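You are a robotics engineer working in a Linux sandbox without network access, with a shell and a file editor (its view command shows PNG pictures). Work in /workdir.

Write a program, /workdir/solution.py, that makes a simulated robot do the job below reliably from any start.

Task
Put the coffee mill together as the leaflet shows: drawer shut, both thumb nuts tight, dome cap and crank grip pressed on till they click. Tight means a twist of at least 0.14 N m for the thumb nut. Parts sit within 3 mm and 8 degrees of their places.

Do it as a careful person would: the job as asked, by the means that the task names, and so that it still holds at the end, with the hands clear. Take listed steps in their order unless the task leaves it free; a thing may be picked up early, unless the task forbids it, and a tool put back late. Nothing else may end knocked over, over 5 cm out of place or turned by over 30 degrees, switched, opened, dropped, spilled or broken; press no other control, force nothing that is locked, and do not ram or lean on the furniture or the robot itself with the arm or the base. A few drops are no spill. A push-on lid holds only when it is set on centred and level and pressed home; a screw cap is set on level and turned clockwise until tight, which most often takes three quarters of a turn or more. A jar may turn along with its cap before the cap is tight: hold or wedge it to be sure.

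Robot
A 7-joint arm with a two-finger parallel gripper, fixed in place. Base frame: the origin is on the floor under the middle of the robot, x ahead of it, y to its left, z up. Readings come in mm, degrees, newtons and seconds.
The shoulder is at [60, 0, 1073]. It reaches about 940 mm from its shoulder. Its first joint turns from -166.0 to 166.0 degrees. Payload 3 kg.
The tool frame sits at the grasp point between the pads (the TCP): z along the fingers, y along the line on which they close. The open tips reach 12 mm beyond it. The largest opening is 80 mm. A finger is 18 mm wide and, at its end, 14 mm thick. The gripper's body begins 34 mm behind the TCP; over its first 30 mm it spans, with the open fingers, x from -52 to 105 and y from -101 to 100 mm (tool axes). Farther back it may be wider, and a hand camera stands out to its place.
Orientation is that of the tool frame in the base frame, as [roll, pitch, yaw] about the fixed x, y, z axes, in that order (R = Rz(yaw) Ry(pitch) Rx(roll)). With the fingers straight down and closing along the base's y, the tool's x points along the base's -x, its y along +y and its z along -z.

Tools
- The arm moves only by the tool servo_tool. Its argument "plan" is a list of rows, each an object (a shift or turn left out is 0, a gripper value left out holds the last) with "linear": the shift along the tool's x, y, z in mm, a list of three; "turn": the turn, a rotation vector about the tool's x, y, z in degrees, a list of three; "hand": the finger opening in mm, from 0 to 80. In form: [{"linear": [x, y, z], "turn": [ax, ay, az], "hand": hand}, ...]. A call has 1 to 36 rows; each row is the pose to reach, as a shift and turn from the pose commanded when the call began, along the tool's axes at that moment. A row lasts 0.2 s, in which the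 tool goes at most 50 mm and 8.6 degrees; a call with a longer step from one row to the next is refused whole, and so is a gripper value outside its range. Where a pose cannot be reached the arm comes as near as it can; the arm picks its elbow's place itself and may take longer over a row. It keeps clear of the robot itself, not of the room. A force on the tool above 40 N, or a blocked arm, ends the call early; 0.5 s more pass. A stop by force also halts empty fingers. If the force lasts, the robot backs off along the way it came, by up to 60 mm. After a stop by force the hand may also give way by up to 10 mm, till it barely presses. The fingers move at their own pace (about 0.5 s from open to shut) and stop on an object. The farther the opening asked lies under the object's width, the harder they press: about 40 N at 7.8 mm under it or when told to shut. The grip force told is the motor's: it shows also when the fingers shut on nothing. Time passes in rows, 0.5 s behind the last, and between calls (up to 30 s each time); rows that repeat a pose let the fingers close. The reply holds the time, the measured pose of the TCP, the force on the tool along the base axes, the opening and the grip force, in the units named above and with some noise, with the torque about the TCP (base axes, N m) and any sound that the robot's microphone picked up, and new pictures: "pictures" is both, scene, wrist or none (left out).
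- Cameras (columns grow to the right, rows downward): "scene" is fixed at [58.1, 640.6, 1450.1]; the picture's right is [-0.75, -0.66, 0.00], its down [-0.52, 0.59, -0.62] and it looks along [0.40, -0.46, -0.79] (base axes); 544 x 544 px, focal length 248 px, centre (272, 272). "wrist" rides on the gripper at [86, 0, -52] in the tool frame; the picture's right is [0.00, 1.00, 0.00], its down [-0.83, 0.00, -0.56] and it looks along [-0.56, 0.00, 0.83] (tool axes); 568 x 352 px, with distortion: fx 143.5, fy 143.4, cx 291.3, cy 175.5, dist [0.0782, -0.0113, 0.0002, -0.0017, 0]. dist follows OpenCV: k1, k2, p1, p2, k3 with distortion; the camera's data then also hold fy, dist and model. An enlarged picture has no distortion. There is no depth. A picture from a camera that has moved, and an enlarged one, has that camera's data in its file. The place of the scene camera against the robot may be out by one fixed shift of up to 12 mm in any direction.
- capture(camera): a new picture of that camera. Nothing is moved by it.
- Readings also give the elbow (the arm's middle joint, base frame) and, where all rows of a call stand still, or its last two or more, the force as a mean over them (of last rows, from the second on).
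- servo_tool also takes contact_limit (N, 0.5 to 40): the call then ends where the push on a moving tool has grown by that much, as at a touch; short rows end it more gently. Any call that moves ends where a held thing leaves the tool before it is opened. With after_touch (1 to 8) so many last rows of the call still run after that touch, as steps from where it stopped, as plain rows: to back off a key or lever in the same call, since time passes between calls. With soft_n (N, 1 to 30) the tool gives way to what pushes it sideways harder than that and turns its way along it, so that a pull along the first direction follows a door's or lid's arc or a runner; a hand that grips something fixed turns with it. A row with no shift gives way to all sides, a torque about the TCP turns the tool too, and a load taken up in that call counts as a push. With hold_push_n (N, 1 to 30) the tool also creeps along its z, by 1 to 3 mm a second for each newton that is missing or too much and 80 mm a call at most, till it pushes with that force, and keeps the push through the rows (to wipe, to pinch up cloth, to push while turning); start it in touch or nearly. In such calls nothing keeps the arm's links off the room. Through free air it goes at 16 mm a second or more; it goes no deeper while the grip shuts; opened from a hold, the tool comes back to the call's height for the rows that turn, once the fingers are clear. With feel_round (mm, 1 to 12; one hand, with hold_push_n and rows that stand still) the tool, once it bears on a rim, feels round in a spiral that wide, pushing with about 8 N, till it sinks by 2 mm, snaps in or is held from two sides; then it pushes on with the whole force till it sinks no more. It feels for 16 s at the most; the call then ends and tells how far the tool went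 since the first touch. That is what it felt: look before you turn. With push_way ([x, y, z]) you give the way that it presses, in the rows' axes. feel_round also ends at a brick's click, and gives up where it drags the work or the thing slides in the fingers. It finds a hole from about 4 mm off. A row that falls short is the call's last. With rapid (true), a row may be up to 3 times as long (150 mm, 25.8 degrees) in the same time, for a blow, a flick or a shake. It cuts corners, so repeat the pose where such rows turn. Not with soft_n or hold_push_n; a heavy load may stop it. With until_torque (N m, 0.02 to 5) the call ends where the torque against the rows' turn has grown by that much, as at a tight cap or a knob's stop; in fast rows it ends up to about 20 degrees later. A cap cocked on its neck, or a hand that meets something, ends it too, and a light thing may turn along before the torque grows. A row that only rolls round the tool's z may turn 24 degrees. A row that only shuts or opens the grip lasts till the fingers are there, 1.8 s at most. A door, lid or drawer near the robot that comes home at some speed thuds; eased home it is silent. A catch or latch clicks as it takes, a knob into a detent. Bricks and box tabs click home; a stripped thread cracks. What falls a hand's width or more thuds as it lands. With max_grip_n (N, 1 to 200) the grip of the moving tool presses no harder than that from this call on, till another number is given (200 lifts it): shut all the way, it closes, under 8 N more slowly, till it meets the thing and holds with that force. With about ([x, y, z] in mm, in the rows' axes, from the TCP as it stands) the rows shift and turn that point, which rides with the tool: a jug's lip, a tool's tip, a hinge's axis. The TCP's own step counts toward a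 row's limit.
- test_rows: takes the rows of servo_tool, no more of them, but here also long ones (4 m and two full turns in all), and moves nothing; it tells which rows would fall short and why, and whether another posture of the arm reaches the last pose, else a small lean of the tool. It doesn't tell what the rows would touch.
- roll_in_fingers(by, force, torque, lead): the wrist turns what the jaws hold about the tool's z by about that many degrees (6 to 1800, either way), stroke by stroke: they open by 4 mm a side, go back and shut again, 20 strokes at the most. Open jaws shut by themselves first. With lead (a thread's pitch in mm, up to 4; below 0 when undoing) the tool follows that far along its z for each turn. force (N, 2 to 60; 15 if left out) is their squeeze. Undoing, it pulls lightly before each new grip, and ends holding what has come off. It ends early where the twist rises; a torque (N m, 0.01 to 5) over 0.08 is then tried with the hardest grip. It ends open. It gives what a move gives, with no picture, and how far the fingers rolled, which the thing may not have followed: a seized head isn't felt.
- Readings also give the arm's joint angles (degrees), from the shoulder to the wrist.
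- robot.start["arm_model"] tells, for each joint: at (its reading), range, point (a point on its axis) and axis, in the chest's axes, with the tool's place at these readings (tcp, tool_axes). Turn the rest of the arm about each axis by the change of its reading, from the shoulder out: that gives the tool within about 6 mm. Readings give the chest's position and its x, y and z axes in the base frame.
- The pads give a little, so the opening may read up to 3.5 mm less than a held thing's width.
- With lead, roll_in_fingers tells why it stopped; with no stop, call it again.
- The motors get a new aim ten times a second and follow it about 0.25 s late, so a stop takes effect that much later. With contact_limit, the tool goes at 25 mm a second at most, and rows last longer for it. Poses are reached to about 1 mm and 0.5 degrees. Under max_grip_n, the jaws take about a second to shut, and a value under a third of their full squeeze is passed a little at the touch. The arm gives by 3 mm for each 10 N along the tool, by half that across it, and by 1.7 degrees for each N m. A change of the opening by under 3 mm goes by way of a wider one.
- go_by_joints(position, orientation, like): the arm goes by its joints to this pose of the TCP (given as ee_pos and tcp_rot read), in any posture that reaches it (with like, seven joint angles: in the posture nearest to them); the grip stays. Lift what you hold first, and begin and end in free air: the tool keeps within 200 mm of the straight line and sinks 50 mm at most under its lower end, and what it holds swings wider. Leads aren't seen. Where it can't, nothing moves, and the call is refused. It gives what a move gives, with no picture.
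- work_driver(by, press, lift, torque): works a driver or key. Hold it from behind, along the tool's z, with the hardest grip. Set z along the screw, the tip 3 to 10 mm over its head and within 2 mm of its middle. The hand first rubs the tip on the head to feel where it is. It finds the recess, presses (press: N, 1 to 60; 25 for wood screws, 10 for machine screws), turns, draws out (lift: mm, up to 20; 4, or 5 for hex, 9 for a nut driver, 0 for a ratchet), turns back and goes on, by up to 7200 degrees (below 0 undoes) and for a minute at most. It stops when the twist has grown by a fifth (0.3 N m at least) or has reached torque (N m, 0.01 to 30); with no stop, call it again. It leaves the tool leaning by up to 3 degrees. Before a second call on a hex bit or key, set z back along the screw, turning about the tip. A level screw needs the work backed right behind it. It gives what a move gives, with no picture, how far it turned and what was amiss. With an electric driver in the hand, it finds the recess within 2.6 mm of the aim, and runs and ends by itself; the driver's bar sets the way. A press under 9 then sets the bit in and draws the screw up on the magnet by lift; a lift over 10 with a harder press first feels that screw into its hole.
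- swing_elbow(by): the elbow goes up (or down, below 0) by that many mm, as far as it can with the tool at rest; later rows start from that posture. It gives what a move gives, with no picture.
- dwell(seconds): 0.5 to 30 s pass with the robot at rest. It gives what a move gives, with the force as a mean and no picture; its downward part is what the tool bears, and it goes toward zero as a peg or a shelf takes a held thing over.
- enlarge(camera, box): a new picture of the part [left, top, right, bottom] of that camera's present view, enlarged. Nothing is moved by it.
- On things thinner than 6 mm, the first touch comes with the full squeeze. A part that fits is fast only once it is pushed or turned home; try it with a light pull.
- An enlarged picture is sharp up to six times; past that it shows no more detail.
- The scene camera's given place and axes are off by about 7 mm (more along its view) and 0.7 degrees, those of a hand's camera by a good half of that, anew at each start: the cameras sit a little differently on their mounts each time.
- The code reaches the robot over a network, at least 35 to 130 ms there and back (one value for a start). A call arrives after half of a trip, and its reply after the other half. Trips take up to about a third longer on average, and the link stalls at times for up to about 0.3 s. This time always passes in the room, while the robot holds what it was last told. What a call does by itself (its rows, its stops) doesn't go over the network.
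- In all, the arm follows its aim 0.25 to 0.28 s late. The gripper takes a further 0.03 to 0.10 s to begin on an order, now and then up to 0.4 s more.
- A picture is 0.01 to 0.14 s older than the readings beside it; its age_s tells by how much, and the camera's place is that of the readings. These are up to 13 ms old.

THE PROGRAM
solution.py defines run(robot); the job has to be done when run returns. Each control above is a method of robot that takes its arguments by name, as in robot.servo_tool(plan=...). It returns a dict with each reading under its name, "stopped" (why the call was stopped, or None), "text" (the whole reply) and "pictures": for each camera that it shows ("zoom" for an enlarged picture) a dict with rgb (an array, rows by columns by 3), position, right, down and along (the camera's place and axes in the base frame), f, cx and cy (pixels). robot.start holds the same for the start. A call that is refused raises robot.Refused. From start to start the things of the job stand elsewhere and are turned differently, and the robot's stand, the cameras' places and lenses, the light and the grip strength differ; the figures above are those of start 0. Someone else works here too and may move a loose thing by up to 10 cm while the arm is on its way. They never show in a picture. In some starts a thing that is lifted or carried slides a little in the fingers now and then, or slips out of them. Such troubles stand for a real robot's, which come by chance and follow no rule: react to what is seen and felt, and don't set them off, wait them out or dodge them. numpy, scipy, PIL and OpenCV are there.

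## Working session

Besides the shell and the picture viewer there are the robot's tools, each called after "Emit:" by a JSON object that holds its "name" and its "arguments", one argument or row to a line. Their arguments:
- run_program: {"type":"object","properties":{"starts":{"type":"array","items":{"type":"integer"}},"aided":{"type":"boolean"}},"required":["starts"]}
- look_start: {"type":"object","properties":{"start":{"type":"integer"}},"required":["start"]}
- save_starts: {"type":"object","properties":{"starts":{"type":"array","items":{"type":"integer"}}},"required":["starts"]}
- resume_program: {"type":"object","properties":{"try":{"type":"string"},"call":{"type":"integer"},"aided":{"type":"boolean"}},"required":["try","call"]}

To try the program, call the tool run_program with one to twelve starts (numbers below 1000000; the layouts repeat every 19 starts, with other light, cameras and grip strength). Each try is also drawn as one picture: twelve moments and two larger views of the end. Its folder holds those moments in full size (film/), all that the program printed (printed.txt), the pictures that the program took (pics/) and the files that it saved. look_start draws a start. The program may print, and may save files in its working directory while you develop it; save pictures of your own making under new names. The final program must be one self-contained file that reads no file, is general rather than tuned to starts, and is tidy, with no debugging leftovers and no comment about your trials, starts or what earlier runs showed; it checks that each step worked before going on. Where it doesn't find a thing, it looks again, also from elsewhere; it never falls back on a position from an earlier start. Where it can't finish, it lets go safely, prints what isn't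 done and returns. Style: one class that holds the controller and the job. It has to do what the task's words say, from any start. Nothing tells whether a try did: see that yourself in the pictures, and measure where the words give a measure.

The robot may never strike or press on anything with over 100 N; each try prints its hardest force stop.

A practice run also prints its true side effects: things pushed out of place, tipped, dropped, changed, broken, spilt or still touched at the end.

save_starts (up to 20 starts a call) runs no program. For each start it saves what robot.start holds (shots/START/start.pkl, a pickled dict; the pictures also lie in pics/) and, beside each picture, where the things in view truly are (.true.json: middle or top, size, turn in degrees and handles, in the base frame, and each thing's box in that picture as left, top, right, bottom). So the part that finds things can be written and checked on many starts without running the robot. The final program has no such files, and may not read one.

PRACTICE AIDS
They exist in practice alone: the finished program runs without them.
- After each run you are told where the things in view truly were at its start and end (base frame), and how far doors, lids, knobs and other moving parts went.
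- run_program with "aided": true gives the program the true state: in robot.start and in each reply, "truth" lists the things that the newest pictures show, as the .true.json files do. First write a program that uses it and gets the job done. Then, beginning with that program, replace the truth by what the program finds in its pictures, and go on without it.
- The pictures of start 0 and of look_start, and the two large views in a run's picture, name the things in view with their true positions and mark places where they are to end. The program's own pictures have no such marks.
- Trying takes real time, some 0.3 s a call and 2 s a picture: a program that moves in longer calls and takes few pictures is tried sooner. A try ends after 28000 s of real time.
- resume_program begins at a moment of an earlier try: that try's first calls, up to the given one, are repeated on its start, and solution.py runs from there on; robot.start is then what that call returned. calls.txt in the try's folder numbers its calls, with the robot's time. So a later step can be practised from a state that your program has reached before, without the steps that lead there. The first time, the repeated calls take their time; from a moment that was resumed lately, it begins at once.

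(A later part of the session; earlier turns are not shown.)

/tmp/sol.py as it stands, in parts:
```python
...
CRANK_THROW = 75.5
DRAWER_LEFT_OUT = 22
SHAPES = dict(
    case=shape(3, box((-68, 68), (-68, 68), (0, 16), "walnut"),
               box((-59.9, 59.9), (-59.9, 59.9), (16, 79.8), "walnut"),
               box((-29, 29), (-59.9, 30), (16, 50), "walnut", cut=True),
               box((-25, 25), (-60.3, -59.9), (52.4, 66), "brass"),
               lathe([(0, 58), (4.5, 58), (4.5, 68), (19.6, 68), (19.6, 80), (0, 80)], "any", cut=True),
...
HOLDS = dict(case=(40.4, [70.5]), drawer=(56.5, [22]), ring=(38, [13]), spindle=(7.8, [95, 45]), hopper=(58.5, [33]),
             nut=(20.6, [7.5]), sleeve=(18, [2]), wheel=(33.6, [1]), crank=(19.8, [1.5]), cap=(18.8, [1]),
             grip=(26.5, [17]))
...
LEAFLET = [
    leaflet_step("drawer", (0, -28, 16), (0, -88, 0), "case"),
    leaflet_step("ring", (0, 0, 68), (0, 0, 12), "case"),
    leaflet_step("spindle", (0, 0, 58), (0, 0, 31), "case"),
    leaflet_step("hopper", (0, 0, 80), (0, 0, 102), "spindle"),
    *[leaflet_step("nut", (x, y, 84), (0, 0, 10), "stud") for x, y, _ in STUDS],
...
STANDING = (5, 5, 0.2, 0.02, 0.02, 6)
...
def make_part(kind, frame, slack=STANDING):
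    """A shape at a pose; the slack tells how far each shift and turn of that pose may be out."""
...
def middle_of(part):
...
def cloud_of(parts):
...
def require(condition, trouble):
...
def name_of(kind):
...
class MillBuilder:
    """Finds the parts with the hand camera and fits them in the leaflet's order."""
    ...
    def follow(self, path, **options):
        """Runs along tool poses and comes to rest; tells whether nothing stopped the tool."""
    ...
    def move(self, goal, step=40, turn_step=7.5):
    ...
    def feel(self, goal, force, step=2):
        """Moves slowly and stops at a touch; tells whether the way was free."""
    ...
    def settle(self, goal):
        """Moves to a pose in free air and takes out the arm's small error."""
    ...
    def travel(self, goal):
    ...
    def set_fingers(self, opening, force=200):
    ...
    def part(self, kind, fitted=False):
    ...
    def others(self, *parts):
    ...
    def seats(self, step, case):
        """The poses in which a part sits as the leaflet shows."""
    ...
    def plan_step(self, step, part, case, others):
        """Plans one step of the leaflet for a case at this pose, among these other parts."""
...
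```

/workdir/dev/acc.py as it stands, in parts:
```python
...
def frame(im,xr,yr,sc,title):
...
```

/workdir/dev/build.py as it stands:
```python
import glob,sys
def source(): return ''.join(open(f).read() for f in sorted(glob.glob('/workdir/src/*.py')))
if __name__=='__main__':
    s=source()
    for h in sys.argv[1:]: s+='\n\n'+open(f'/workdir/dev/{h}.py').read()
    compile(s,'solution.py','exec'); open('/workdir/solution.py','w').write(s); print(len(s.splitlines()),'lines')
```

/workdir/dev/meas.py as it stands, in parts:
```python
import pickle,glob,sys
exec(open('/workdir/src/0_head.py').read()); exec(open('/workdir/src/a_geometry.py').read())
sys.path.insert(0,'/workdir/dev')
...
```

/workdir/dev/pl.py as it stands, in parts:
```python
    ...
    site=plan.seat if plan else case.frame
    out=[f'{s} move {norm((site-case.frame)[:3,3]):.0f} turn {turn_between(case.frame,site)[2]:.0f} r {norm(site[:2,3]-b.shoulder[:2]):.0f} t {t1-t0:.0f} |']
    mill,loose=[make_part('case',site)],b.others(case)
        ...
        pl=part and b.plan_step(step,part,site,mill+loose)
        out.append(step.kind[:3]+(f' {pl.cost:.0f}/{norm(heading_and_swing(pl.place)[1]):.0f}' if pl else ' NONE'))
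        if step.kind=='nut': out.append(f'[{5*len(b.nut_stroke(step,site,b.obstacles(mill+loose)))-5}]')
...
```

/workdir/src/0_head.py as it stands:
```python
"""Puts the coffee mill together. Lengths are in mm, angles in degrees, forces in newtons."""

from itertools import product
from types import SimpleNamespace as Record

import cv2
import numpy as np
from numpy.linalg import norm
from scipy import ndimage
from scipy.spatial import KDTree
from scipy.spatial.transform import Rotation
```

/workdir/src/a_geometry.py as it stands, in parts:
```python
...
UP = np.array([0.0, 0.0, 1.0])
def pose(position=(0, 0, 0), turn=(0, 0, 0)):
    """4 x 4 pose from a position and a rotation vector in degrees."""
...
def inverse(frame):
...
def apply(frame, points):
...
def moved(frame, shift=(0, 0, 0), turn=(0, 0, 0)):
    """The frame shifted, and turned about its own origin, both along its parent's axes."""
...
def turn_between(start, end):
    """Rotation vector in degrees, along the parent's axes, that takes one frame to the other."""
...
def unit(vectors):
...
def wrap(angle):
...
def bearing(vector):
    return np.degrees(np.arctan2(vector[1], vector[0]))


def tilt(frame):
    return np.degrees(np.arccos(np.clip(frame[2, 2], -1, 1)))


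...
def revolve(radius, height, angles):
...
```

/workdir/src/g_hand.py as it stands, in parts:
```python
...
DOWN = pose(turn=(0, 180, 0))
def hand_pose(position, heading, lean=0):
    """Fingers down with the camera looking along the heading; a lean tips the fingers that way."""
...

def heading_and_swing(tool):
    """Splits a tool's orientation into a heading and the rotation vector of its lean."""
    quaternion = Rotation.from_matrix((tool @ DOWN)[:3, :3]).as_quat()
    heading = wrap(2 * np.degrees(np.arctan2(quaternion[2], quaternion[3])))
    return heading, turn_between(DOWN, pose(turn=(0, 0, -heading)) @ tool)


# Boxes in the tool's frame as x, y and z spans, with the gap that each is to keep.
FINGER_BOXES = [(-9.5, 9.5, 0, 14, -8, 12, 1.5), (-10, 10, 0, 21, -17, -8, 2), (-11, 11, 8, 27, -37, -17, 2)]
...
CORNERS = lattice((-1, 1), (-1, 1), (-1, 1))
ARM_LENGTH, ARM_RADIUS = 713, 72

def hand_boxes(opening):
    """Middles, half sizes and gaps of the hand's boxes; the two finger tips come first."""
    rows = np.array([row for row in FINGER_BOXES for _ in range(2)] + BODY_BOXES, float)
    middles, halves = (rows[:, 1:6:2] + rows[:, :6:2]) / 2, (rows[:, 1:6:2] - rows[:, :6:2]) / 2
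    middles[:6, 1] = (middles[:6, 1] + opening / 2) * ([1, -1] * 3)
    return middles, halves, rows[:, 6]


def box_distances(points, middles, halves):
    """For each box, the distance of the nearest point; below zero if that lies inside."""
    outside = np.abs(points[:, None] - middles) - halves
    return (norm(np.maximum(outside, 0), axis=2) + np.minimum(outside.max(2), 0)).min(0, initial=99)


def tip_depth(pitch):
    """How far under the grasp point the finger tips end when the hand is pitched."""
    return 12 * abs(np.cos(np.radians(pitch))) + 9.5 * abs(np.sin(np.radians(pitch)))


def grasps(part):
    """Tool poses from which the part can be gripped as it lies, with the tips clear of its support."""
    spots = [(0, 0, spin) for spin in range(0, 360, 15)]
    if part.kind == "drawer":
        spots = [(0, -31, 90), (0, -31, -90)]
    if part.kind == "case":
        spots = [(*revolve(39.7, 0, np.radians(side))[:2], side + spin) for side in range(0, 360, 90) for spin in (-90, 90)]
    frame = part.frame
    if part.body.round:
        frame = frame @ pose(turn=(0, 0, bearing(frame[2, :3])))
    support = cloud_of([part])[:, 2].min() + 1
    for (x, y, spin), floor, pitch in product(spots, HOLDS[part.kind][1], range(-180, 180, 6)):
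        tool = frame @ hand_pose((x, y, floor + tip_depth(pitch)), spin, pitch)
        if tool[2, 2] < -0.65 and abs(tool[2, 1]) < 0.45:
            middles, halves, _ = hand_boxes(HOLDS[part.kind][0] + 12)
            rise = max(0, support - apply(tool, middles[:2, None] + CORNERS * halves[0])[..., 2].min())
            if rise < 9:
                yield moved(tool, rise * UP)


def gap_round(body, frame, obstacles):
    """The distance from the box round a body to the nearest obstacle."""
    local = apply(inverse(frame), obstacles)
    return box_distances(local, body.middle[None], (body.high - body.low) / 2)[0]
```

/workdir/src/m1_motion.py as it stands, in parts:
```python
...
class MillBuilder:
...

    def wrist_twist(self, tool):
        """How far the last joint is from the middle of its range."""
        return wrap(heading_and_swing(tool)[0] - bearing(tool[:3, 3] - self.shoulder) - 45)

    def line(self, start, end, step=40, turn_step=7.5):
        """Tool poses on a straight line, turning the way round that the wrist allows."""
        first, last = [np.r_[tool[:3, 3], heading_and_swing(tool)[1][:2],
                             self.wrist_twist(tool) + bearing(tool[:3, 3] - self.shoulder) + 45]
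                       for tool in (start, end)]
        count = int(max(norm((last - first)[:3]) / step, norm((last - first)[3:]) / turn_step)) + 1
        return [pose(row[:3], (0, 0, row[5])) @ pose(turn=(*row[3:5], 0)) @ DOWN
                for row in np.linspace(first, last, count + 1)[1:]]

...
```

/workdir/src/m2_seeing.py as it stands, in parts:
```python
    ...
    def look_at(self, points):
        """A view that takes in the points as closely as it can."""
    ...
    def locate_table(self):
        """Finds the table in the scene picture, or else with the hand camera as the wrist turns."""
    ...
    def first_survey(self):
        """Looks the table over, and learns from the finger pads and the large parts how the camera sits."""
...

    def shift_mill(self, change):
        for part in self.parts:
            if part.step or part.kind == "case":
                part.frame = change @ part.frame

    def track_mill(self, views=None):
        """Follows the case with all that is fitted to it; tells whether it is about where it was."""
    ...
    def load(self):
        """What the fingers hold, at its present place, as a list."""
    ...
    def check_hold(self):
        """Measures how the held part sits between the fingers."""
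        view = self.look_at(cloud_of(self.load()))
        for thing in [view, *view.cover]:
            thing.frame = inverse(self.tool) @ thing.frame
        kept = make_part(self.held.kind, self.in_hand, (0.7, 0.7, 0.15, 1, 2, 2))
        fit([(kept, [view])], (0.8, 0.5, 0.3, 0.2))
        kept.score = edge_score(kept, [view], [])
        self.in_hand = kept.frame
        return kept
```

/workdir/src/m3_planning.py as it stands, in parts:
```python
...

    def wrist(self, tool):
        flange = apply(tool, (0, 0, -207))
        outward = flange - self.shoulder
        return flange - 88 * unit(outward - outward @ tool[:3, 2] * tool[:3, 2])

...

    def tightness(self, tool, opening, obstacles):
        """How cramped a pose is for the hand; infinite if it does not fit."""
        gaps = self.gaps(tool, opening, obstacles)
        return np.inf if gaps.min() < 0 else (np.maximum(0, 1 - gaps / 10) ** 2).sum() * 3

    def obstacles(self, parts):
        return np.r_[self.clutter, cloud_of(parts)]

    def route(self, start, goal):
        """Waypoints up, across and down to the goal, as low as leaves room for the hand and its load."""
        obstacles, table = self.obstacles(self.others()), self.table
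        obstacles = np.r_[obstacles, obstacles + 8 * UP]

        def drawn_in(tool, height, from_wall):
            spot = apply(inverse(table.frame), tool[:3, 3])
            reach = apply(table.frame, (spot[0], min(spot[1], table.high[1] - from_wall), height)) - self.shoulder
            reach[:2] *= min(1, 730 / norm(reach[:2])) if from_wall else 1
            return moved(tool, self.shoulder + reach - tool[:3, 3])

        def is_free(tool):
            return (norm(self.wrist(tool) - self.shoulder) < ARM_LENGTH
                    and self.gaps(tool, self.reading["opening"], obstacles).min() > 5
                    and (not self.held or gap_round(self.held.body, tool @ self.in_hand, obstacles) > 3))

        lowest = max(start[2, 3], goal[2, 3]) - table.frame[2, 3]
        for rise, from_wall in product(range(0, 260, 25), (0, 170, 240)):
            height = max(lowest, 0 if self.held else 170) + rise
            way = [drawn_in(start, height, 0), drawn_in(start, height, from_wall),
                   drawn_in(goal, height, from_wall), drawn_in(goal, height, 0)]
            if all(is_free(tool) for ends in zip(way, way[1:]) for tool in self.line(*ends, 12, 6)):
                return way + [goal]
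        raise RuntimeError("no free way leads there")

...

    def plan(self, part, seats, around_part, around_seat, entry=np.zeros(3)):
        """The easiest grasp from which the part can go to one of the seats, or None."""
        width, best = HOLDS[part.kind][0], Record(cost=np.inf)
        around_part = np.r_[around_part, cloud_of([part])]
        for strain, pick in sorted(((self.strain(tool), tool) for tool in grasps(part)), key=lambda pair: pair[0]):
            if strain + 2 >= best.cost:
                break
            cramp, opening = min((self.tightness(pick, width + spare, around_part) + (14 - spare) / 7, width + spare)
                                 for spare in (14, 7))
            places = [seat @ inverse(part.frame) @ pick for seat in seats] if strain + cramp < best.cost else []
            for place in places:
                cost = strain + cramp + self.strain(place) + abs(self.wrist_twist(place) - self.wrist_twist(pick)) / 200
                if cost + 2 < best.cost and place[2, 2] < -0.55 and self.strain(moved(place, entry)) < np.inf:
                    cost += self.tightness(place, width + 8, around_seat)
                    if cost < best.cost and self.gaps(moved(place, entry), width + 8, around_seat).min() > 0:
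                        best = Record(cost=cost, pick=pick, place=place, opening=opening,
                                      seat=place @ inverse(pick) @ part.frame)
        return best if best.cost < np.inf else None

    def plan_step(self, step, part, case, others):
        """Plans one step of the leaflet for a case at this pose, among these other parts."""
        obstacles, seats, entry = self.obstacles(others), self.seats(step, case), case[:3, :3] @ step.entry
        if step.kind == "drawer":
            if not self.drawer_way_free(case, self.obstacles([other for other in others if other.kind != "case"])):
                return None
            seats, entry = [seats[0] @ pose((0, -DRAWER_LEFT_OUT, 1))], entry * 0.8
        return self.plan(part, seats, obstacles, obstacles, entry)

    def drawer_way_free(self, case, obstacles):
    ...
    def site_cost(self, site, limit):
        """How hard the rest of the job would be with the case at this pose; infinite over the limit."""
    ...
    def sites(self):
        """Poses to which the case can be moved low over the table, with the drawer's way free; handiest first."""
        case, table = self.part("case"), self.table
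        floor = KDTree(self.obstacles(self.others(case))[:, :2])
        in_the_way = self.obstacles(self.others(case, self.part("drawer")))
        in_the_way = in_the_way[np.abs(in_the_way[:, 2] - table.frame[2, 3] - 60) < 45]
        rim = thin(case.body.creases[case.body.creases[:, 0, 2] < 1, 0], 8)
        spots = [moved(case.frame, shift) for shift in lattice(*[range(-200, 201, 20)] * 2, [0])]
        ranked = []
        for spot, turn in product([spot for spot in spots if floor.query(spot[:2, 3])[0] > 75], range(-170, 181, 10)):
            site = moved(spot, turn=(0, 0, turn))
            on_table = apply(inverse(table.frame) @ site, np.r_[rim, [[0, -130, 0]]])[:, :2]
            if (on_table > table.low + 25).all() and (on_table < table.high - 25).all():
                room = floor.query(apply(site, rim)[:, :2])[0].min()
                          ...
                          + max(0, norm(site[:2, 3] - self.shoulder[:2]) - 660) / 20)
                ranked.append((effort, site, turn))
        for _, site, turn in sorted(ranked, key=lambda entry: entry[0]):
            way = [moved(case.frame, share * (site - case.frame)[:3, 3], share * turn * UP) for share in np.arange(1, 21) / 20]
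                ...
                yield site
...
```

View /tmp/a.png

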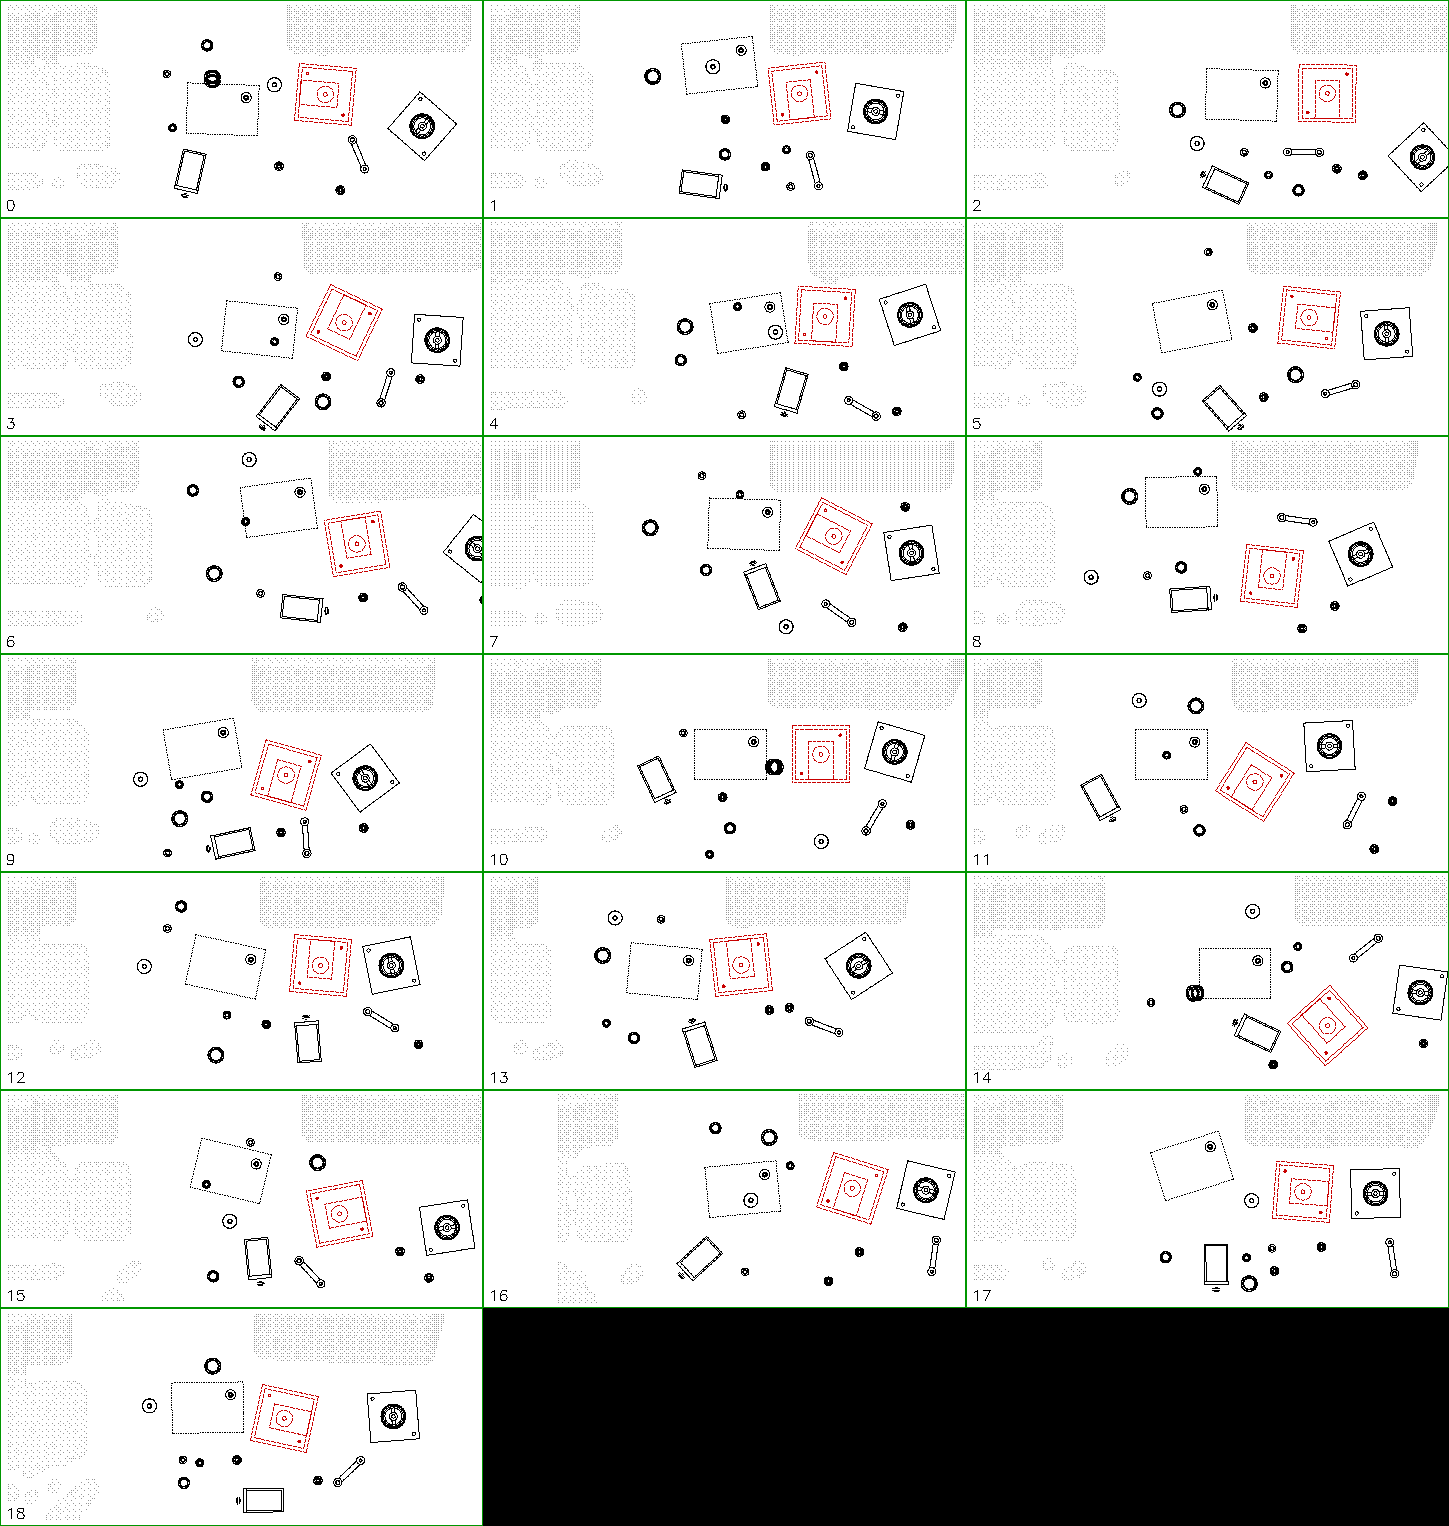

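```bash
cd /workdir && python3 - <<'E'
def sub(p,a,b):
    s=open(p).read(); assert a in s,(p,a); open(p,'w').write(s.replace(a,b))
sub('src/a_geometry.py',"np.arctan2(vector[1], vector[0])","np.arctan2(vector[..., 1], vector[..., 0])")
sub('src/a_geometry.py',"np.clip(frame[2, 2], -1, 1)","np.clip(frame[..., 2, 2], -1, 1)")
s=open('src/g_hand.py').read()
a=s.index('def heading_and_swing'); b=s.index('# Boxes in the tool')
s=s[:a]+'''def heading_of(tools):
    """How far tools are turned about the upright, whatever their lean."""
    axes = tools @ DOWN
    return np.degrees(np.arctan2(axes[..., 1, 0] - axes[..., 0, 1], axes[..., 0, 0] + axes[..., 1, 1]))


'''+s[b:]
a=s.index('def box_distances'); b=s.index('def gap_round')
s=s[:a]+'''def box_distances(points, middles, halves):
    """For each box, the distance of the nearest point."""
    outside = np.maximum(np.abs(np.ascontiguousarray(points.T) - middles[..., None]) - halves[..., None], 0)
    return np.sqrt(np.einsum("bkn,bkn->bn", outside, outside).min(1, initial=1e4))


def tip_depth(pitch):
    """How far under the grasp point the finger tips end when the hand is pitched."""
    return 12 * abs(np.cos(np.radians(pitch))) + 9.5 * abs(np.sin(np.radians(pitch)))


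@cache
def holds_on(kind):
    """All tool poses, in a part's frame, that grip it across its width."""
    spots = [(0, 0, spin) for spin in range(0, 360, 15)]
    if kind == "drawer":
        spots = [(0, -31, 90), (0, -31, -90)]
    if kind == "case":
        spots = [(*revolve(39.7, 0, np.radians(side))[:2], side + spin)
                 for side in range(0, 360, 90) for spin in (-90, 90)]
    return np.array([hand_pose((x, y, floor + tip_depth(pitch)), spin, pitch)
                     for (x, y, spin), floor, pitch in product(spots, HOLDS[kind][1], range(-180, 180, 6))])


def grasps(part):
    """Tool poses from which the part can be gripped as it lies, with the tips clear of its support."""
    tools = part.frame @ pose(turn=bearing(part.frame[2, :3]) * part.body.round * UP) @ holds_on(part.kind)
    tools = tools[(tools[:, 2, 2] < -0.65) & (np.abs(tools[:, 2, 1]) < 0.45)]
    middles, halves, _ = hand_boxes(HOLDS[part.kind][0] + 12)
    tips = (middles[:2, None] + CORNERS * halves[0]).reshape(-1, 3) @ tools[:, 2, :3].T + tools[:, 2, 3]
    rises = np.maximum(0, cloud_of([part])[:, 2].min() + 1 - tips.min(0))
    tools[:, 2, 3] += rises
    return tools[rises < 9]


'''+s[b:]
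s=s.replace("def hand_boxes(opening):","@cache\ndef hand_boxes(opening):")
open('src/g_hand.py','w').write(s)
sub('src/0_head.py',"from itertools","from functools import cache\nfrom itertools")
sub('src/m1_motion.py','''    def wrist_twist(self, tool):
        """How far the last joint is from the middle of its range."""
        return wrap(heading_and_swing(tool)[0] - bearing(tool[:3, 3] - self.shoulder) - 45)
''','''    def wrist_twist(self, tools):
        """How far the last joint is from the middle of its range."""
        return wrap(heading_of(tools) - bearing(tools[..., :3, 3] - self.shoulder) - 45)

    def wound_heading(self, tool):
        """The tool's heading, counted so that it does not jump within the wrist's range."""
        return self.wrist_twist(tool) + bearing(tool[:3, 3] - self.shoulder) + 45
''')
sub('src/m1_motion.py','''        first, last = [np.r_[tool[:3, 3], heading_and_swing(tool)[1][:2],
                             self.wrist_twist(tool) + bearing(tool[:3, 3] - self.shoulder) + 45]
                       for tool in (start, end)]
''','''        first, last = [np.r_[tool[:3, 3], turn_between(DOWN, pose(turn=-heading_of(tool) * UP) @ tool)[:2],
                             self.wound_heading(tool)] for tool in (start, end)]
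''')
s=open('src/m3_planning.py').read()
a=s.index('    def wrist(self'); b=s.index('    def tightness')
s=s[:a]+'''    def wrist(self, tools):
        """Where the wrist's bend is, from the shoulder."""
        along = tools[..., :3, 2]
        flange = tools[..., :3, 3] - 207 * along - self.shoulder
        return flange - 88 * unit(flange - (flange * along).sum(-1, keepdims=True) * along)

    def strain(self, tools):
        """How awkward poses are for the arm; infinite where they are out of reach."""
        across = unit(np.cross(UP, tools[..., :3, 3] - self.shoulder))
        twist = np.abs(self.wrist_twist(tools)) + 40 * np.abs((tools[..., :3, 2] * across).sum(-1))
        stretch = norm(self.wrist(tools), axis=-1)
        cost = tilt(tools @ DOWN) / 12 + np.maximum(0, twist - 115) / 20 + np.maximum(0, stretch - 670) / 12
        return np.where((twist < 155) & (stretch > 230) & (stretch < ARM_LENGTH), cost, np.inf)

    def gaps(self, tool, opening, obstacles):
        """The room to spare between each piece of the hand and forearm and the obstacles, table and wall."""
        middles, halves, margins = hand_boxes(opening)
        corners = apply(inverse(self.table.frame) @ tool, middles[:, None] + CORNERS * halves[:, None])
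        heights = corners[..., 2].min(1) - np.r_[0, 0, margins[2:]]
        floor = self.table.frame[2, 3] + min(heights[:2].min() - 0.3, heights[2:].min() - 10)
        obstacles = obstacles[np.searchsorted(obstacles[:, 2], floor):]
        local = apply(inverse(tool), obstacles)
        local = local[(np.abs(local[:, 0] - 23) < 100) & (np.abs(local[:, 1] + 11) < 135)]
        gaps = np.minimum(box_distances(local, middles, halves), self.table.high[1] - 10 - corners[..., 1].max(1))
        wrist = self.wrist(tool)
        forearm = self.shoulder + wrist + np.outer((0, 70, 140), unit(150 * UP - wrist))
        high = obstacles[np.searchsorted(obstacles[:, 2], forearm[:, 2].min() - ARM_RADIUS - 10):]
        return np.r_[gaps[:2] - margins[:2], np.minimum(gaps - margins, heights)[2:],
                     box_distances(high, forearm, np.zeros(3)) - ARM_RADIUS]

'''+s[b:]
s=s.replace('''        return np.r_[self.clutter, cloud_of(parts)]
''','''        """Points on these parts and on all that is not of the kit, the lowest first."""
        points = np.r_[self.clutter, cloud_of(parts)]
        return points[np.argsort(points[:, 2])]
''')
s=s.replace('''        obstacles = np.r_[obstacles, obstacles + 8 * UP]
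''','')
s=s.replace('''            return (norm(self.wrist(tool) - self.shoulder) < ARM_LENGTH
                    and self.gaps(tool, self.reading["opening"], obstacles).min() > 5
                    and (not self.held or gap_round(self.held.body, tool @ self.in_hand, obstacles) > 3))
''','''            sunk = moved(tool, -8 * UP)
            return (norm(self.wrist(tool)) < ARM_LENGTH
                    and self.gaps(sunk, self.reading["opening"], obstacles).min() > 5
                    and (not self.held or gap_round(self.held.body, sunk @ self.in_hand, obstacles) > 5))
''')
a=s.index('    def plan(self'); b=s.index('    def plan_step')
s=s[:a]+'''    def plan(self, part, seats, obstacles, entry=np.zeros(3)):
        """The easiest grasp from which the part can go to one of the seats, or None."""
        width, best, picks = HOLDS[part.kind][0], Record(cost=np.inf), grasps(part)
        with_part = np.r_[obstacles, cloud_of([part])]
        with_part = with_part[np.argsort(with_part[:, 2])]
        places = np.array(seats) @ inverse(part.frame) @ picks[:, None]
        strains = (self.strain(picks)[:, None] + np.maximum(self.strain(places), self.strain(pose(entry) @ places))
                   + np.abs(self.wrist_twist(places) - self.wrist_twist(picks)[:, None]) / 200)
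        strains[places[..., 2, 2] > -0.55] = np.inf
        at_pick, at_place = {}, {}
        for index, turn in zip(*np.unravel_index(np.argsort(strains, None), strains.shape)):
            pick, place, cost = picks[index], places[index, turn], strains[index, turn]
            if cost + 2 >= best.cost:
                break
            if index not in at_pick:
                at_pick[index] = min((self.tightness(pick, width + spare, with_part) + (14 - spare) / 7, width + spare)
                                     for spare in (14, 7))
            cost += at_pick[index][0]
            key = tuple(np.rint(place * (50, 50, 50, 1)).flat)
            if cost < best.cost and key not in at_place:
                at_place[key] = max(self.tightness(tool, width + 8, obstacles) for tool in (place, pose(entry) @ place))
            if cost + at_place.get(key, 0) < best.cost:
                best = Record(cost=cost + at_place[key], pick=pick, place=place, opening=at_pick[index][1],
                              seat=place @ inverse(pick) @ part.frame)
        return best if best.cost < np.inf else None

'''+s[b:]
s=s.replace("self.plan(part, seats, obstacles, obstacles, entry)","self.plan(part, seats, obstacles, entry)")
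a=s.index('        for _, site, turn in sorted(ranked')
s=s[:a]+'''        return (site for _, site in sorted(ranked, key=lambda entry: entry[0]) if self.drawer_way_free(site, in_the_way))

    def low_way(self, case, plan):
        """The poses through which the case goes to its new site, as low over the table as is free."""
        turn = self.wound_heading(plan.place) - self.wound_heading(plan.pick)
        shift, obstacles = (plan.seat - case.frame)[:3, 3], self.obstacles(self.others(case))
        for lift in (6, 12, 21, 27, 45):
            way = [moved(case.frame, share * shift + lift * UP, share * turn * UP) for share in np.linspace(0, 1, 33)]
            high = obstacles[obstacles[:, 2] > case.frame[2, 3] + lift - 5] + 5 * UP
            room = min(6, gap_round(case.body, way[0], high) - 0.5)
            if all(gap_round(case.body, frame, high) > max(room, 0)
                   and self.gaps(frame @ inverse(case.frame) @ plan.pick, 40, obstacles).min() > 0 for frame in way):
                return way
        return None

    def plan_site(self):
        """A plan for moving the case to where the job is easiest, or None if it is best left in place."""
        case, best, tried = self.part("case"), None, []
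        limit = self.site_cost(case.frame, np.inf) - 15
        obstacles = self.obstacles(self.others(case))
        for site in self.sites():
            if any(norm((site - other)[:3, 3]) < 45 and site[:3, 0] @ other[:3, 0] > 0.9 for other in tried):
                continue
            tried.append(site)
            plan = self.plan(case, [site], obstacles)
            way = plan and self.low_way(case, plan)
            if way:
                effort = (way[0] - site)[2, 3] / 3 + norm((way[0] - site)[:2, 3]) / 25
                cost = effort + self.site_cost(site, limit - effort)
                if cost < limit:
                    best, limit, plan.way = plan, cost, way
            if len(tried) >= (12 if limit < 130 else 60):
                break
        return best

'''
s=s.replace("ranked.append((effort, site, turn))","ranked.append((effort, site))")
open('src/m3_planning.py','w').write(s)
sub('dev/pl.py',"norm(heading_and_swing(pl.place)[1])","tilt(pl.place@DOWN)")
sub('dev/pl.py'," t {t1-t0:.0f} |"," lift {(plan.way[0]-site)[2,3] if plan else 0:.0f} t {t1-t0:.0f} |")
E
cat > dev/ed.py <<'E'
def sub(p,a,b):
    p='/workdir/'+p; s=open(p).read(); assert s.count(a)==1,(p,s.count(a),a); open(p,'w').write(s.replace(a,b))
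def between(p,a,b,new):
    p='/workdir/'+p; s=open(p).read(); i=s.index(a); j=s.index(b,i+1) if b else len(s); open(p,'w').write(s[:i]+new+s[j:])
E
export OMP_NUM_THREADS=1 OPENBLAS_NUM_THREADS=1; timeout 550 python3 dev/pl.py 0 1 2 3 4 5 6 7 8 9 > /tmp/p1 2>&1 & timeout 550 python3 dev/pl.py 10 11 12 13 14 15 16 17 18 > /tmp/p2 2>&1; wait; cat /tmp/p1 /tmp/p2
```

```text
0 move 20 turn 50 r 637 lift 6 t 10 | dra 3/6 rin 5/24 spi 2/0 hop 12/42 nut 2/0 [90] nut 2/0 [70] sle 4/0 whe 3/6 cra 7/18 cap 1/0 gri 3/6
1 move 20 turn -60 r 585 lift 21 t 7 | dra 3/6 rin 1/0 spi 2/0 hop 13/42 nut 2/0 [90] nut 3/0 [60] sle 4/0 whe 1/0 cra 4/6 cap 4/12 gri 2/0
2 move 89 turn -60 r 628 lift 6 t 10 | dra 3/6 rin 2/0 spi 2/0 hop 13/42 nut 2/0 [90] nut 2/0 [70] sle 4/0 whe 1/0 cra 3/0 cap 1/0 gri 2/0
3 move 63 turn -150 r 733 lift 27 t 10 | dra 3/6 rin 2/0 spi 3/6 hop 15/42 nut 5/0 [85] nut 9/42 [90] sle 13/36 whe 2/0 cra 2/0 cap 1/0 gri 3/0
4 move 45 turn -30 r 652 lift 45 t 11 | dra 3/6 rin 1/0 spi 2/0 hop 13/48 nut 2/0 [90] nut 8/24 [80] sle 4/0 whe 9/42 cra 3/0 cap 1/0 gri 2/0
5 move 20 turn -140 r 635 lift 6 t 10 | dra 3/6 rin 3/6 spi 2/0 hop 13/48 nut 2/0 [90] nut 3/0 [60] sle 11/42 whe 1/0 cra 3/0 cap 1/0 gri 2/0
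6 move 40 turn 130 r 665 lift 27 t 16 | dra 3/6 rin 1/0 spi 5/12 hop 12/48 nut 13/36 [90] nut 2/0 [80] sle 4/0 whe NONE cra 5/18 cap 1/0 gri 6/24
7 move 82 turn -80 r 565 lift 6 t 19 | dra 4/0 rin 1/0 spi 2/0 hop 13/42 nut 2/0 [90] nut 3/6 [90] sle 5/12 whe 2/0 cra 4/12 cap NONE gri 2/0
8 move 60 turn 180 r 522 lift 6 t 91 | dra 4/6 rin 2/0 spi 2/0 hop 12/48 nut 2/0 [90] nut 2/0 [90] sle 4/0 whe 1/0 cra NONE cap NONE gri 2/0
9 move 0 turn -20 r 626 lift 6 t 10 | dra 3/6 rin 1/0 spi 2/0 hop 12/42 nut 2/0 [90] nut 3/0 [70] sle 4/0 whe 1/0 cra 4/0 cap 4/0 gri 2/0
10 move 85 turn -20 r 508 lift 6 t 15 | dra 4/12 rin 14/30 spi 2/0 hop 13/48 nut 2/0 [90] nut 2/0 [90] sle 4/0 whe 3/6 cra 8/18 cap 1/0 gri 2/0
11 move 0 turn 0 r 508 lift 0 t 13 | dra 8/30 rin 2/0 spi 2/0 hop 14/42 nut 2/0 [90] nut 2/0 [70] sle 4/0 whe 1/0 cra 3/0 cap 1/0 gri 2/0
12 move 0 turn 0 r 598 lift 0 t 2 | dra NONE rin 1/0 spi 2/0 hop 14/48 nut 2/0 [90] nut 2/0 [-5] sle 4/0 whe 1/0 cra 3/0 cap 1/0 gri 3/6
13 move 85 turn 90 r 642 lift 45 t 5 | dra 3/6 rin 3/6 spi 2/0 hop 15/42 nut 6/24 [90] nut 12/48 [-5] sle 5/12 whe 7/18 cra 2/0 cap 2/0 gri 2/0
14 move 40 turn -40 r 547 lift 6 t 27 | dra 3/6 rin 4/18 spi 2/0 hop 12/48 nut 2/0 [90] nut 6/18 [85] sle 4/0 whe 8/18 cra 17/24 cap 1/0 gri 2/0
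15 move 40 turn 60 r 519 lift 6 t 19 | dra 5/6 rin 1/0 spi 2/0 hop 12/42 nut 2/0 [90] nut 2/0 [90] sle 5/0 whe 1/0 cra 5/6 cap 1/0 gri 2/0
16 move 20 turn 10 r 647 lift 6 t 13 | dra 3/6 rin 4/6 spi 2/0 hop 16/42 nut 2/0 [90] nut 2/0 [90] sle 4/0 whe 1/0 cra 2/0 cap 3/0 gri 4/6
17 move 28 turn -90 r 658 lift 6 t 10 | dra 3/6 rin 1/0 spi 4/6 hop 17/42 nut 6/24 [90] nut 2/0 [90] sle 5/12 whe 3/0 cra 3/0 cap 1/0 gri 2/0
18 move 0 turn 0 r 599 lift 0 t 13 | dra 5/6 rin 4/0 spi 2/0 hop 12/48 nut 3/0 [30] nut 2/0 [90] sle 4/0 whe 1/0 cra 2/0 cap 1/0 gri 2/0
```

```bash
cd /workdir && cat > src/m4_job.py <<'E'
    # ------------------------------------------------------------ handling

    def grip(self, part, plan):
        """Goes over a loose part, sees that it is still there, and shuts the fingers on it."""
        hold, width = inverse(part.frame) @ plan.pick, HOLDS[part.kind][0]
        above = pose(max(40, cloud_of([part])[:, 2].max() - plan.pick[2, 3] + 30) * UP)
        self.set_fingers(plan.opening)
        self.travel(above @ plan.pick)
        self.sight(part)
        self.settle(above @ part.frame @ hold)
        require(self.feel(part.frame @ hold, 4, 3), f"something is in the way to the {name_of(part.kind)}")
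        self.sight(part)
        self.settle(part.frame @ hold)
        self.set_fingers(0)
        if not width - 4 < self.reading["opening"] < width + 2:
            self.set_fingers(plan.opening)
            raise RuntimeError(f"the fingers missed the {name_of(part.kind)}")
        self.held, self.in_hand = part, inverse(hold)

    def pick_up(self, part, plan):
        self.grip(part, plan)
        self.move(moved(self.tool, 25 * UP), 5)
        self.check_hold()

    def let_go(self):
        part, self.held = self.held, None
        part.frame = self.tool @ self.in_hand
        self.set_fingers(HOLDS[part.kind][0] + 8)
        return part

    def rise(self, height=40):
        self.move(moved(self.tool, height * UP), 10)

    def move_case(self):
        """Turns and shifts the case to where the drawer can go in and the hand has room."""
        case, plan = self.part("case"), self.plan_site()
        if plan:
            self.grip(case, plan)
            way = [frame @ inverse(self.in_hand) for frame in plan.way]
            self.move(way[0], 3)
            require(self.follow(way), "the case met something")
            self.feel(moved(plan.place, -3 * UP), 8, 1.5)
            self.let_go()
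            case.frame = plan.seat
            self.rise(70)
            self.sight(case)

    def seat_now(self, step, seat):
        """Where the held part is to sit, by a fresh look at what it goes onto."""
        require(self.track_mill(), "the mill is not where it was")
        seat = self.part("case").frame @ seat
        if step.host == "case":
            return seat
        fitted = self.part(step.host, fitted=True)
        frame = fitted.frame if fitted else seat @ pose(-4 * UP)
        host = make_part(step.host, frame, (1, 1, 0.05, 0.2, 0.2, 3))
        spot = apply(seat, step.entry)
        view = self.look_at(spot + 25 * CORNERS)
        require(track(host, [view], self.others(fitted, self.part("case")) + self.load(), 3), f"the {step.host} is not to be seen")
        if step.host == "crank":
            seat[:2, 3] = apply(host.frame, (CRANK_THROW, 0, 0))[:2]
        else:
            seat[:2, 3] = apply(host.frame, host.body.high[2] * UP)[:2]
        return seat

    def insert(self, step, plan):
        """Brings the held part onto the mill till it bears; tells how far it then is from its seat."""
        case = self.part("case")
        seat = inverse(case.frame) @ plan.seat

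        def tool_at(place, distance):
            return pose(case.frame[:3, :3] @ unit(step.entry) * distance) @ place @ inverse(self.in_hand)

        entry = norm(step.entry) - (DRAWER_LEFT_OUT if step.kind == "drawer" else 0)
        self.travel(moved(tool_at(case.frame @ seat, entry + 10), 30 * UP))
        require(self.track_mill(), "the mill is not where it was")
        self.check_hold()
        require(self.feel(tool_at(case.frame @ seat, entry + 6), 4, 4), "something is in the way on the mill")
        self.check_hold()
        seat = self.seat_now(step, seat)
        self.settle(tool_at(seat, entry + 3))
        if step.kind == "drawer":
            self.feel(tool_at(seat, 0), 3)
        else:
            self.feel(tool_at(seat, -2), 5, 1.5)
        return (self.tool - tool_at(seat, 0))[:3, 3] @ case.frame[:3, :3] @ unit(step.entry)

    def shut_drawer(self, drawer):
        case = self.part("case")
        inward = case.frame[:3, 1]
        self.move(moved(self.tool, -23 * inward), 5)
        self.set_fingers(28)
        self.feel(moved(self.tool, (DRAWER_LEFT_OUT + 5 + 1) * inward), 3, 1)

    def fit_part(self, step):
        part = self.part(step.kind)
        plan = self.plan_step(step, part, self.part("case").frame, self.others(part))
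        self.pick_up(part, plan)
        short = self.insert(step, plan)
        self.note("short", step.kind, short)
        if step.kind in ("cap", "grip"):
            self.press(step)
        if step.kind == "nut":
            self.tighten(step)
        self.let_go()
        if step.kind == "drawer":
            self.shut_drawer(part)
        self.rise(50)
        self.inspect(part, step)

    def inspect(self, part, step):
        require(self.track_mill(), "the mill is not where it was")
        seat = min(self.seats(step, self.part("case").frame), key=lambda seat: norm(turn_between(seat, part.frame)))
        part.frame, part.slack = seat, (0.5, 0.5, 3, 2, 2, 4) if step.entry[2] else STANDING
        seen = track(part, [self.look_at(cloud_of([part]))], self.others(part), 0.5)
        self.note("inspect", step.kind, seen, part.score, (inverse(seat) @ part.frame)[:3, 3], turn_between(seat, part.frame))
        part.frame, part.step = seat, step
E
python3 - <<'E'
import sys; sys.path.insert(0,'/workdir/dev')
from ed import *
sub('src/m2_seeing.py','''    def shift_mill(self''','''    def sight(self, part):
        """Refits a loose part from where the hand is."""
        require(track(part, [self.look_at(cloud_of([part]))], self.others(part)),
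                f"the {name_of(part.kind)} is not where it was")

    def shift_mill(self''')
E
cat > dev/h_log.py <<'E'
import pickle,time,traceback,os
np.set_printoptions(precision=2,suppress=True,linewidth=220)
LOG=open('log.txt','w',buffering=1)
TN={'coffee mill case':'case','burr ring':'ring','mill spindle':'spindle','bean hopper':'hopper','spindle sleeve':'sleeve','setting wheel':'wheel','mill crank':'crank','mill drawer':'drawer','thumb nut':'nut','dome cap':'cap','crank grip':'grip','parts block':'block'}
def note(*a): print(*[f'{x:.2f}' if isinstance(x,float) else x for x in a],file=LOG)
MillBuilder.note=staticmethod(note)
class Proxy:
    def __init__(s,robot,n=0): s.r=robot; s.n=n; s.start=robot.start; s.Refused=robot.Refused; s.truth=[]
    def __getattr__(s,k):
        def call(**kw):
            r=getattr(s.r,k)(**kw); s.n+=1
            if r.get('truth'): s.truth=r['truth']
            if k not in('enlarge','capture','test_rows'):
                note(' ',s.n,k,len(kw.get('plan',())),{a:b for a,b in kw.items() if a not in('plan','position','orientation','like')} or '',r['clock'],r['ee_pos'],'F',r['ft_force'],'M',r['moment'][2],'o',r['opening'],'q',*np.rint(r['joint angles']).astype(int),str(r['stopped'] or '')[:150],'HEARD '+str(r['heard']) if r.get('heard') else '')
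            return r
        return call
def watch():
    g=globals(); tr=g['track']
    def track(part,views,others,*a):
        f=part.frame; ok=tr(part,views,others,*a)
        note('   track',part.kind,len(views),ok,float(part.score),(part.frame-f)[:3,3],turn_between(f,part.frame)); return ok
    g['track']=track
    ch=MillBuilder.check_hold
    def check_hold(b,*a):
        f=b.in_hand; r=ch(b,*a); p=b.load()[0]
        t=[x for x in b.robot.truth if TN.get(x['name'])==p.kind and 'centre' in x]; t=min(t,key=lambda x:norm(middle_of(p)-x['centre'])) if t else None
        note('   hold',b.robot.n,p.kind,float(b.held.score),(b.in_hand-f)[:3,3],turn_between(f,b.in_hand),*(['true-est',t['centre']-middle_of(p),'tilt',t.get('tilt'),float(tilt(p.frame))] if t else [])); return r
    MillBuilder.check_hold=check_hold
def save_state(b,tag):
    d={k:v for k,v in vars(b).items() if k not in('robot','parts','held','reading')}
    d['parts']=[{k:(LEAFLET.index(v) if False else [i for i,s in enumerate(LEAFLET) if s is v][0] if k=='step' and v else v) for k,v in vars(p).items() if k!='body'} for p in b.parts]
    d['held']=[i for i,p in enumerate(b.parts) if p is b.held]; d['n']=b.robot.n
    pickle.dump(d,open(f'state_{b.robot.n}.pkl','wb')); note('STATE',b.robot.n,tag)
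def load_state(robot,path):
    d=pickle.load(open(path,'rb')); b=MillBuilder.__new__(MillBuilder); vars(b).update(d); b.robot=Proxy(robot,d['n'])
    b.parts=[Record(**p,body=SHAPES[p['kind']]) for p in d['parts']]
    for p in b.parts: p.step=None if p.step is None else LEAFLET[p.step]
    b.held=b.parts[d['held'][0]] if d['held'] else None; b.reading=b.robot.dwell(seconds=.5); return b
E
cat > dev/h_a.py <<'E'
def run(robot):
    watch(); b=MillBuilder(Proxy(robot))
    def stop(step): save_state(b,'nut on'); raise KeyError('stop')
    MillBuilder.tighten=lambda s,step: stop(step)
    try:
        b.locate_table(); b.first_survey(); save_state(b,'survey'); b.move_case()
        for step in LEAFLET: save_state(b,step.kind); b.fit_part(step)
    except Exception: print(traceback.format_exc()[-500:])
E
sed -i 's/        kept.score = edge_score(kept, \[view\], \[\])/        self.held.score = edge_score(kept, [view], [])/' src/m2_seeing.py; python3 dev/build.py h_log h_a; head -12 runs/012_start10/calls.txt
```

```text
1454 lines
1 1.1 s dwell
2 1.2 s capture
3 1.3 s capture
4 5.1 s servo_tool
5 5.2 s enlarge
6 5.3 s enlarge
7 5.4 s enlarge
8 5.5 s enlarge
9 9.3 s servo_tool
10 9.4 s enlarge
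11 9.5 s enlarge
12 9.6 s enlarge
```

Emit:
{"name": "run_program", "arguments": {
  "starts": [2,9],
  "aided": true
}}

```text
start 2: the program ran to its end; ended at 286 s after 213 calls; force stops 0; side effects: none; picture: runs/013_start2/film.png
truly, at the start (base frame, mm): coffee mill case middle [616.0, 277.0, 787.0], turned -45.0 degrees; burr ring middle [336.0, 501.0, 750.0], turned 106.0 degrees; mill spindle middle [529.0, 399.0, 807.0], turned -47.0 degrees; bean hopper middle [669.0, 9.0, 769.0], turned -2.0 degrees; spindle sleeve middle [377.0, 318.0, 746.0], turned -50.0 degrees; setting wheel middle [312.0, 412.0, 744.0], turned -175.0 degrees; mill crank middle [477.0, 218.0, 750.0], turned 134.0 degrees; mill drawer middle [288.0, 301.0, 758.0], turned -160.0 degrees; thumb nut middle [538.0, 79.0, 749.0], turned 131.0 degrees; thumb nut middle [505.0, 134.0, 749.0], turned -139.0 degrees; dome cap middle [380.0, 238.0, 748.0], turned 36.0 degrees; crank grip middle [404.0, 162.0, 759.0], turned 102.0 degrees; parts block middle [469.0, 419.0, 747.0], turned -47.0 degrees
truly, at the end (base frame, mm): coffee mill case middle [657.0, 196.0, 787.0], turned -106.0 degrees; burr ring middle [658.0, 197.0, 818.0], turned 64.0 degrees; mill spindle middle [666.0, 226.0, 857.0], turned -48.0 degrees; bean hopper middle [739.0, -4.0, 769.0], turned 1.0 degrees; setting wheel middle [312.0, 412.0, 744.0], turned -175.0 degrees; mill crank middle [477.0, 218.0, 750.0], turned 134.0 degrees; mill drawer middle [631.0, 204.0, 774.0], turned -106.0 degrees; thumb nut middle [538.0, 79.0, 749.0], turned 131.0 degrees; thumb nut middle [505.0, 134.0, 749.0], turned -139.0 degrees; crank grip middle [404.0, 162.0, 759.0], turned 102.0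 degrees; leaflet middle [817.0, 296.0, 888.0], turned -44.0 degrees
truly, parts that move: light switch rocker turns from -7 (shut) to 7 (open) degrees: 7 at the start, 7 to 7 on the way, 7 at the end
ine 1296, in grip
    self.sight(part)
    ~~~~~~~~~~^^^^^^
  File "solution.py", line 1069, in sight
    require(track(part, [self.look_at(cloud_of([part]))], self.others(part)),
    ~~~~~~~^^^^^^^^^^^^^^^^^^^^^^^^^^^^^^^^^^^^^^^^^^^^^^^^^^^^^^^^^^^^^^^^^^
            f"the {name_of(part.kind)} is not where it was")
            ^^^^^^^^^^^^^^^^^^^^^^^^^^^^^^^^^^^^^^^^^^^^^^^^
  File "solution.py", line 810, in require
    raise RuntimeError(trouble)
RuntimeError: the hopper is not where it was

start 9: the program ran to its end; ended at 152 s after 114 calls; force stops 0; side effects: cm drawer is still touched; picture: runs/013_start9/film.png
truly, at the start (base frame, mm): coffee mill case middle [516.0, 429.0, 787.0], turned -61.0 degrees; burr ring middle [264.0, 534.0, 750.0], turned 137.0 degrees; mill spindle middle [482.0, 606.0, 807.0], turned -35.0 degrees; bean hopper middle [644.0, 290.0, 769.0], turned 81.0 degrees; spindle sleeve middle [186.0, 497.0, 746.0], turned 96.0 degrees; setting wheel middle [264.0, 666.0, 744.0], turned 135.0 degrees; mill crank middle [444.0, 290.0, 750.0], turned 49.0 degrees; mill drawer middle [306.0, 407.0, 758.0], turned -123.0 degrees; thumb nut middle [558.0, 209.0, 749.0], turned -50.0 degrees; thumb nut middle [411.0, 340.0, 749.0], turned 173.0 degrees; dome cap middle [321.0, 592.0, 748.0], turned 82.0 degrees; crank grip middle [347.0, 525.0, 759.0], turned -66.0 degrees
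truly, at the end (base frame, mm): coffee mill case middle [517.0, 428.0, 787.0], turned -80.0 degrees; burr ring middle [264.0, 534.0, 750.0], turned 137.0 degrees; mill spindle middle [482.0, 606.0, 807.0], turned -35.0 degrees; bean hopper middle [644.0, 290.0, 769.0], turned 81.0 degrees; spindle sleeve middle [186.0, 497.0, 746.0], turned 96.0 degrees; setting wheel middle [264.0, 666.0, 744.0], turned 135.0 degrees; mill crank middle [444.0, 290.0, 750.0], turned 49.0 degrees; mill drawer middle [397.0, 409.0, 774.0], turned -80.0 degrees; thumb nut middle [558.0, 209.0, 749.0], turned -50.0 degrees; thumb nut middle [411.0, 340.0, 749.0], turned 173.0 degrees; dome cap middle [321.0, 592.0, 748.0], turned 82.0 degrees; crank grip middle [347.0, 525.0, 759.0], turned -66.0 degrees; parts block middle [420.0, 613.0, 747.0], turned -35.0 degrees; spoon pot middle [99.0, 658.0, 782.0], turned -45.0 degrees; leaflet middle [758.0, 482.0, 888.0], turned -45.0 degrees; cup peg middle [138.0, 753.0, 787.0], turned -45.0 degrees
                                 ~~~~~~~~~~^^^^^^
  File "solution.py", line 1386, in fit_part
    short = self.insert(step, plan)
  File "solution.py", line 1367, in insert
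    seat = self.seat_now(step, seat)
  File "solution.py", line 1337, in seat_now
    require(self.track_mill(), "the mill is not where it was")
    ~~~~~~~^^^^^^^^^^^^^^^^^^^^^^^^^^^^^^^^^^^^^^^^^^^^^^^^^^^
  File "solution.py", line 810, in require
    raise RuntimeError(trouble)
RuntimeError: the mill is not where it was
```

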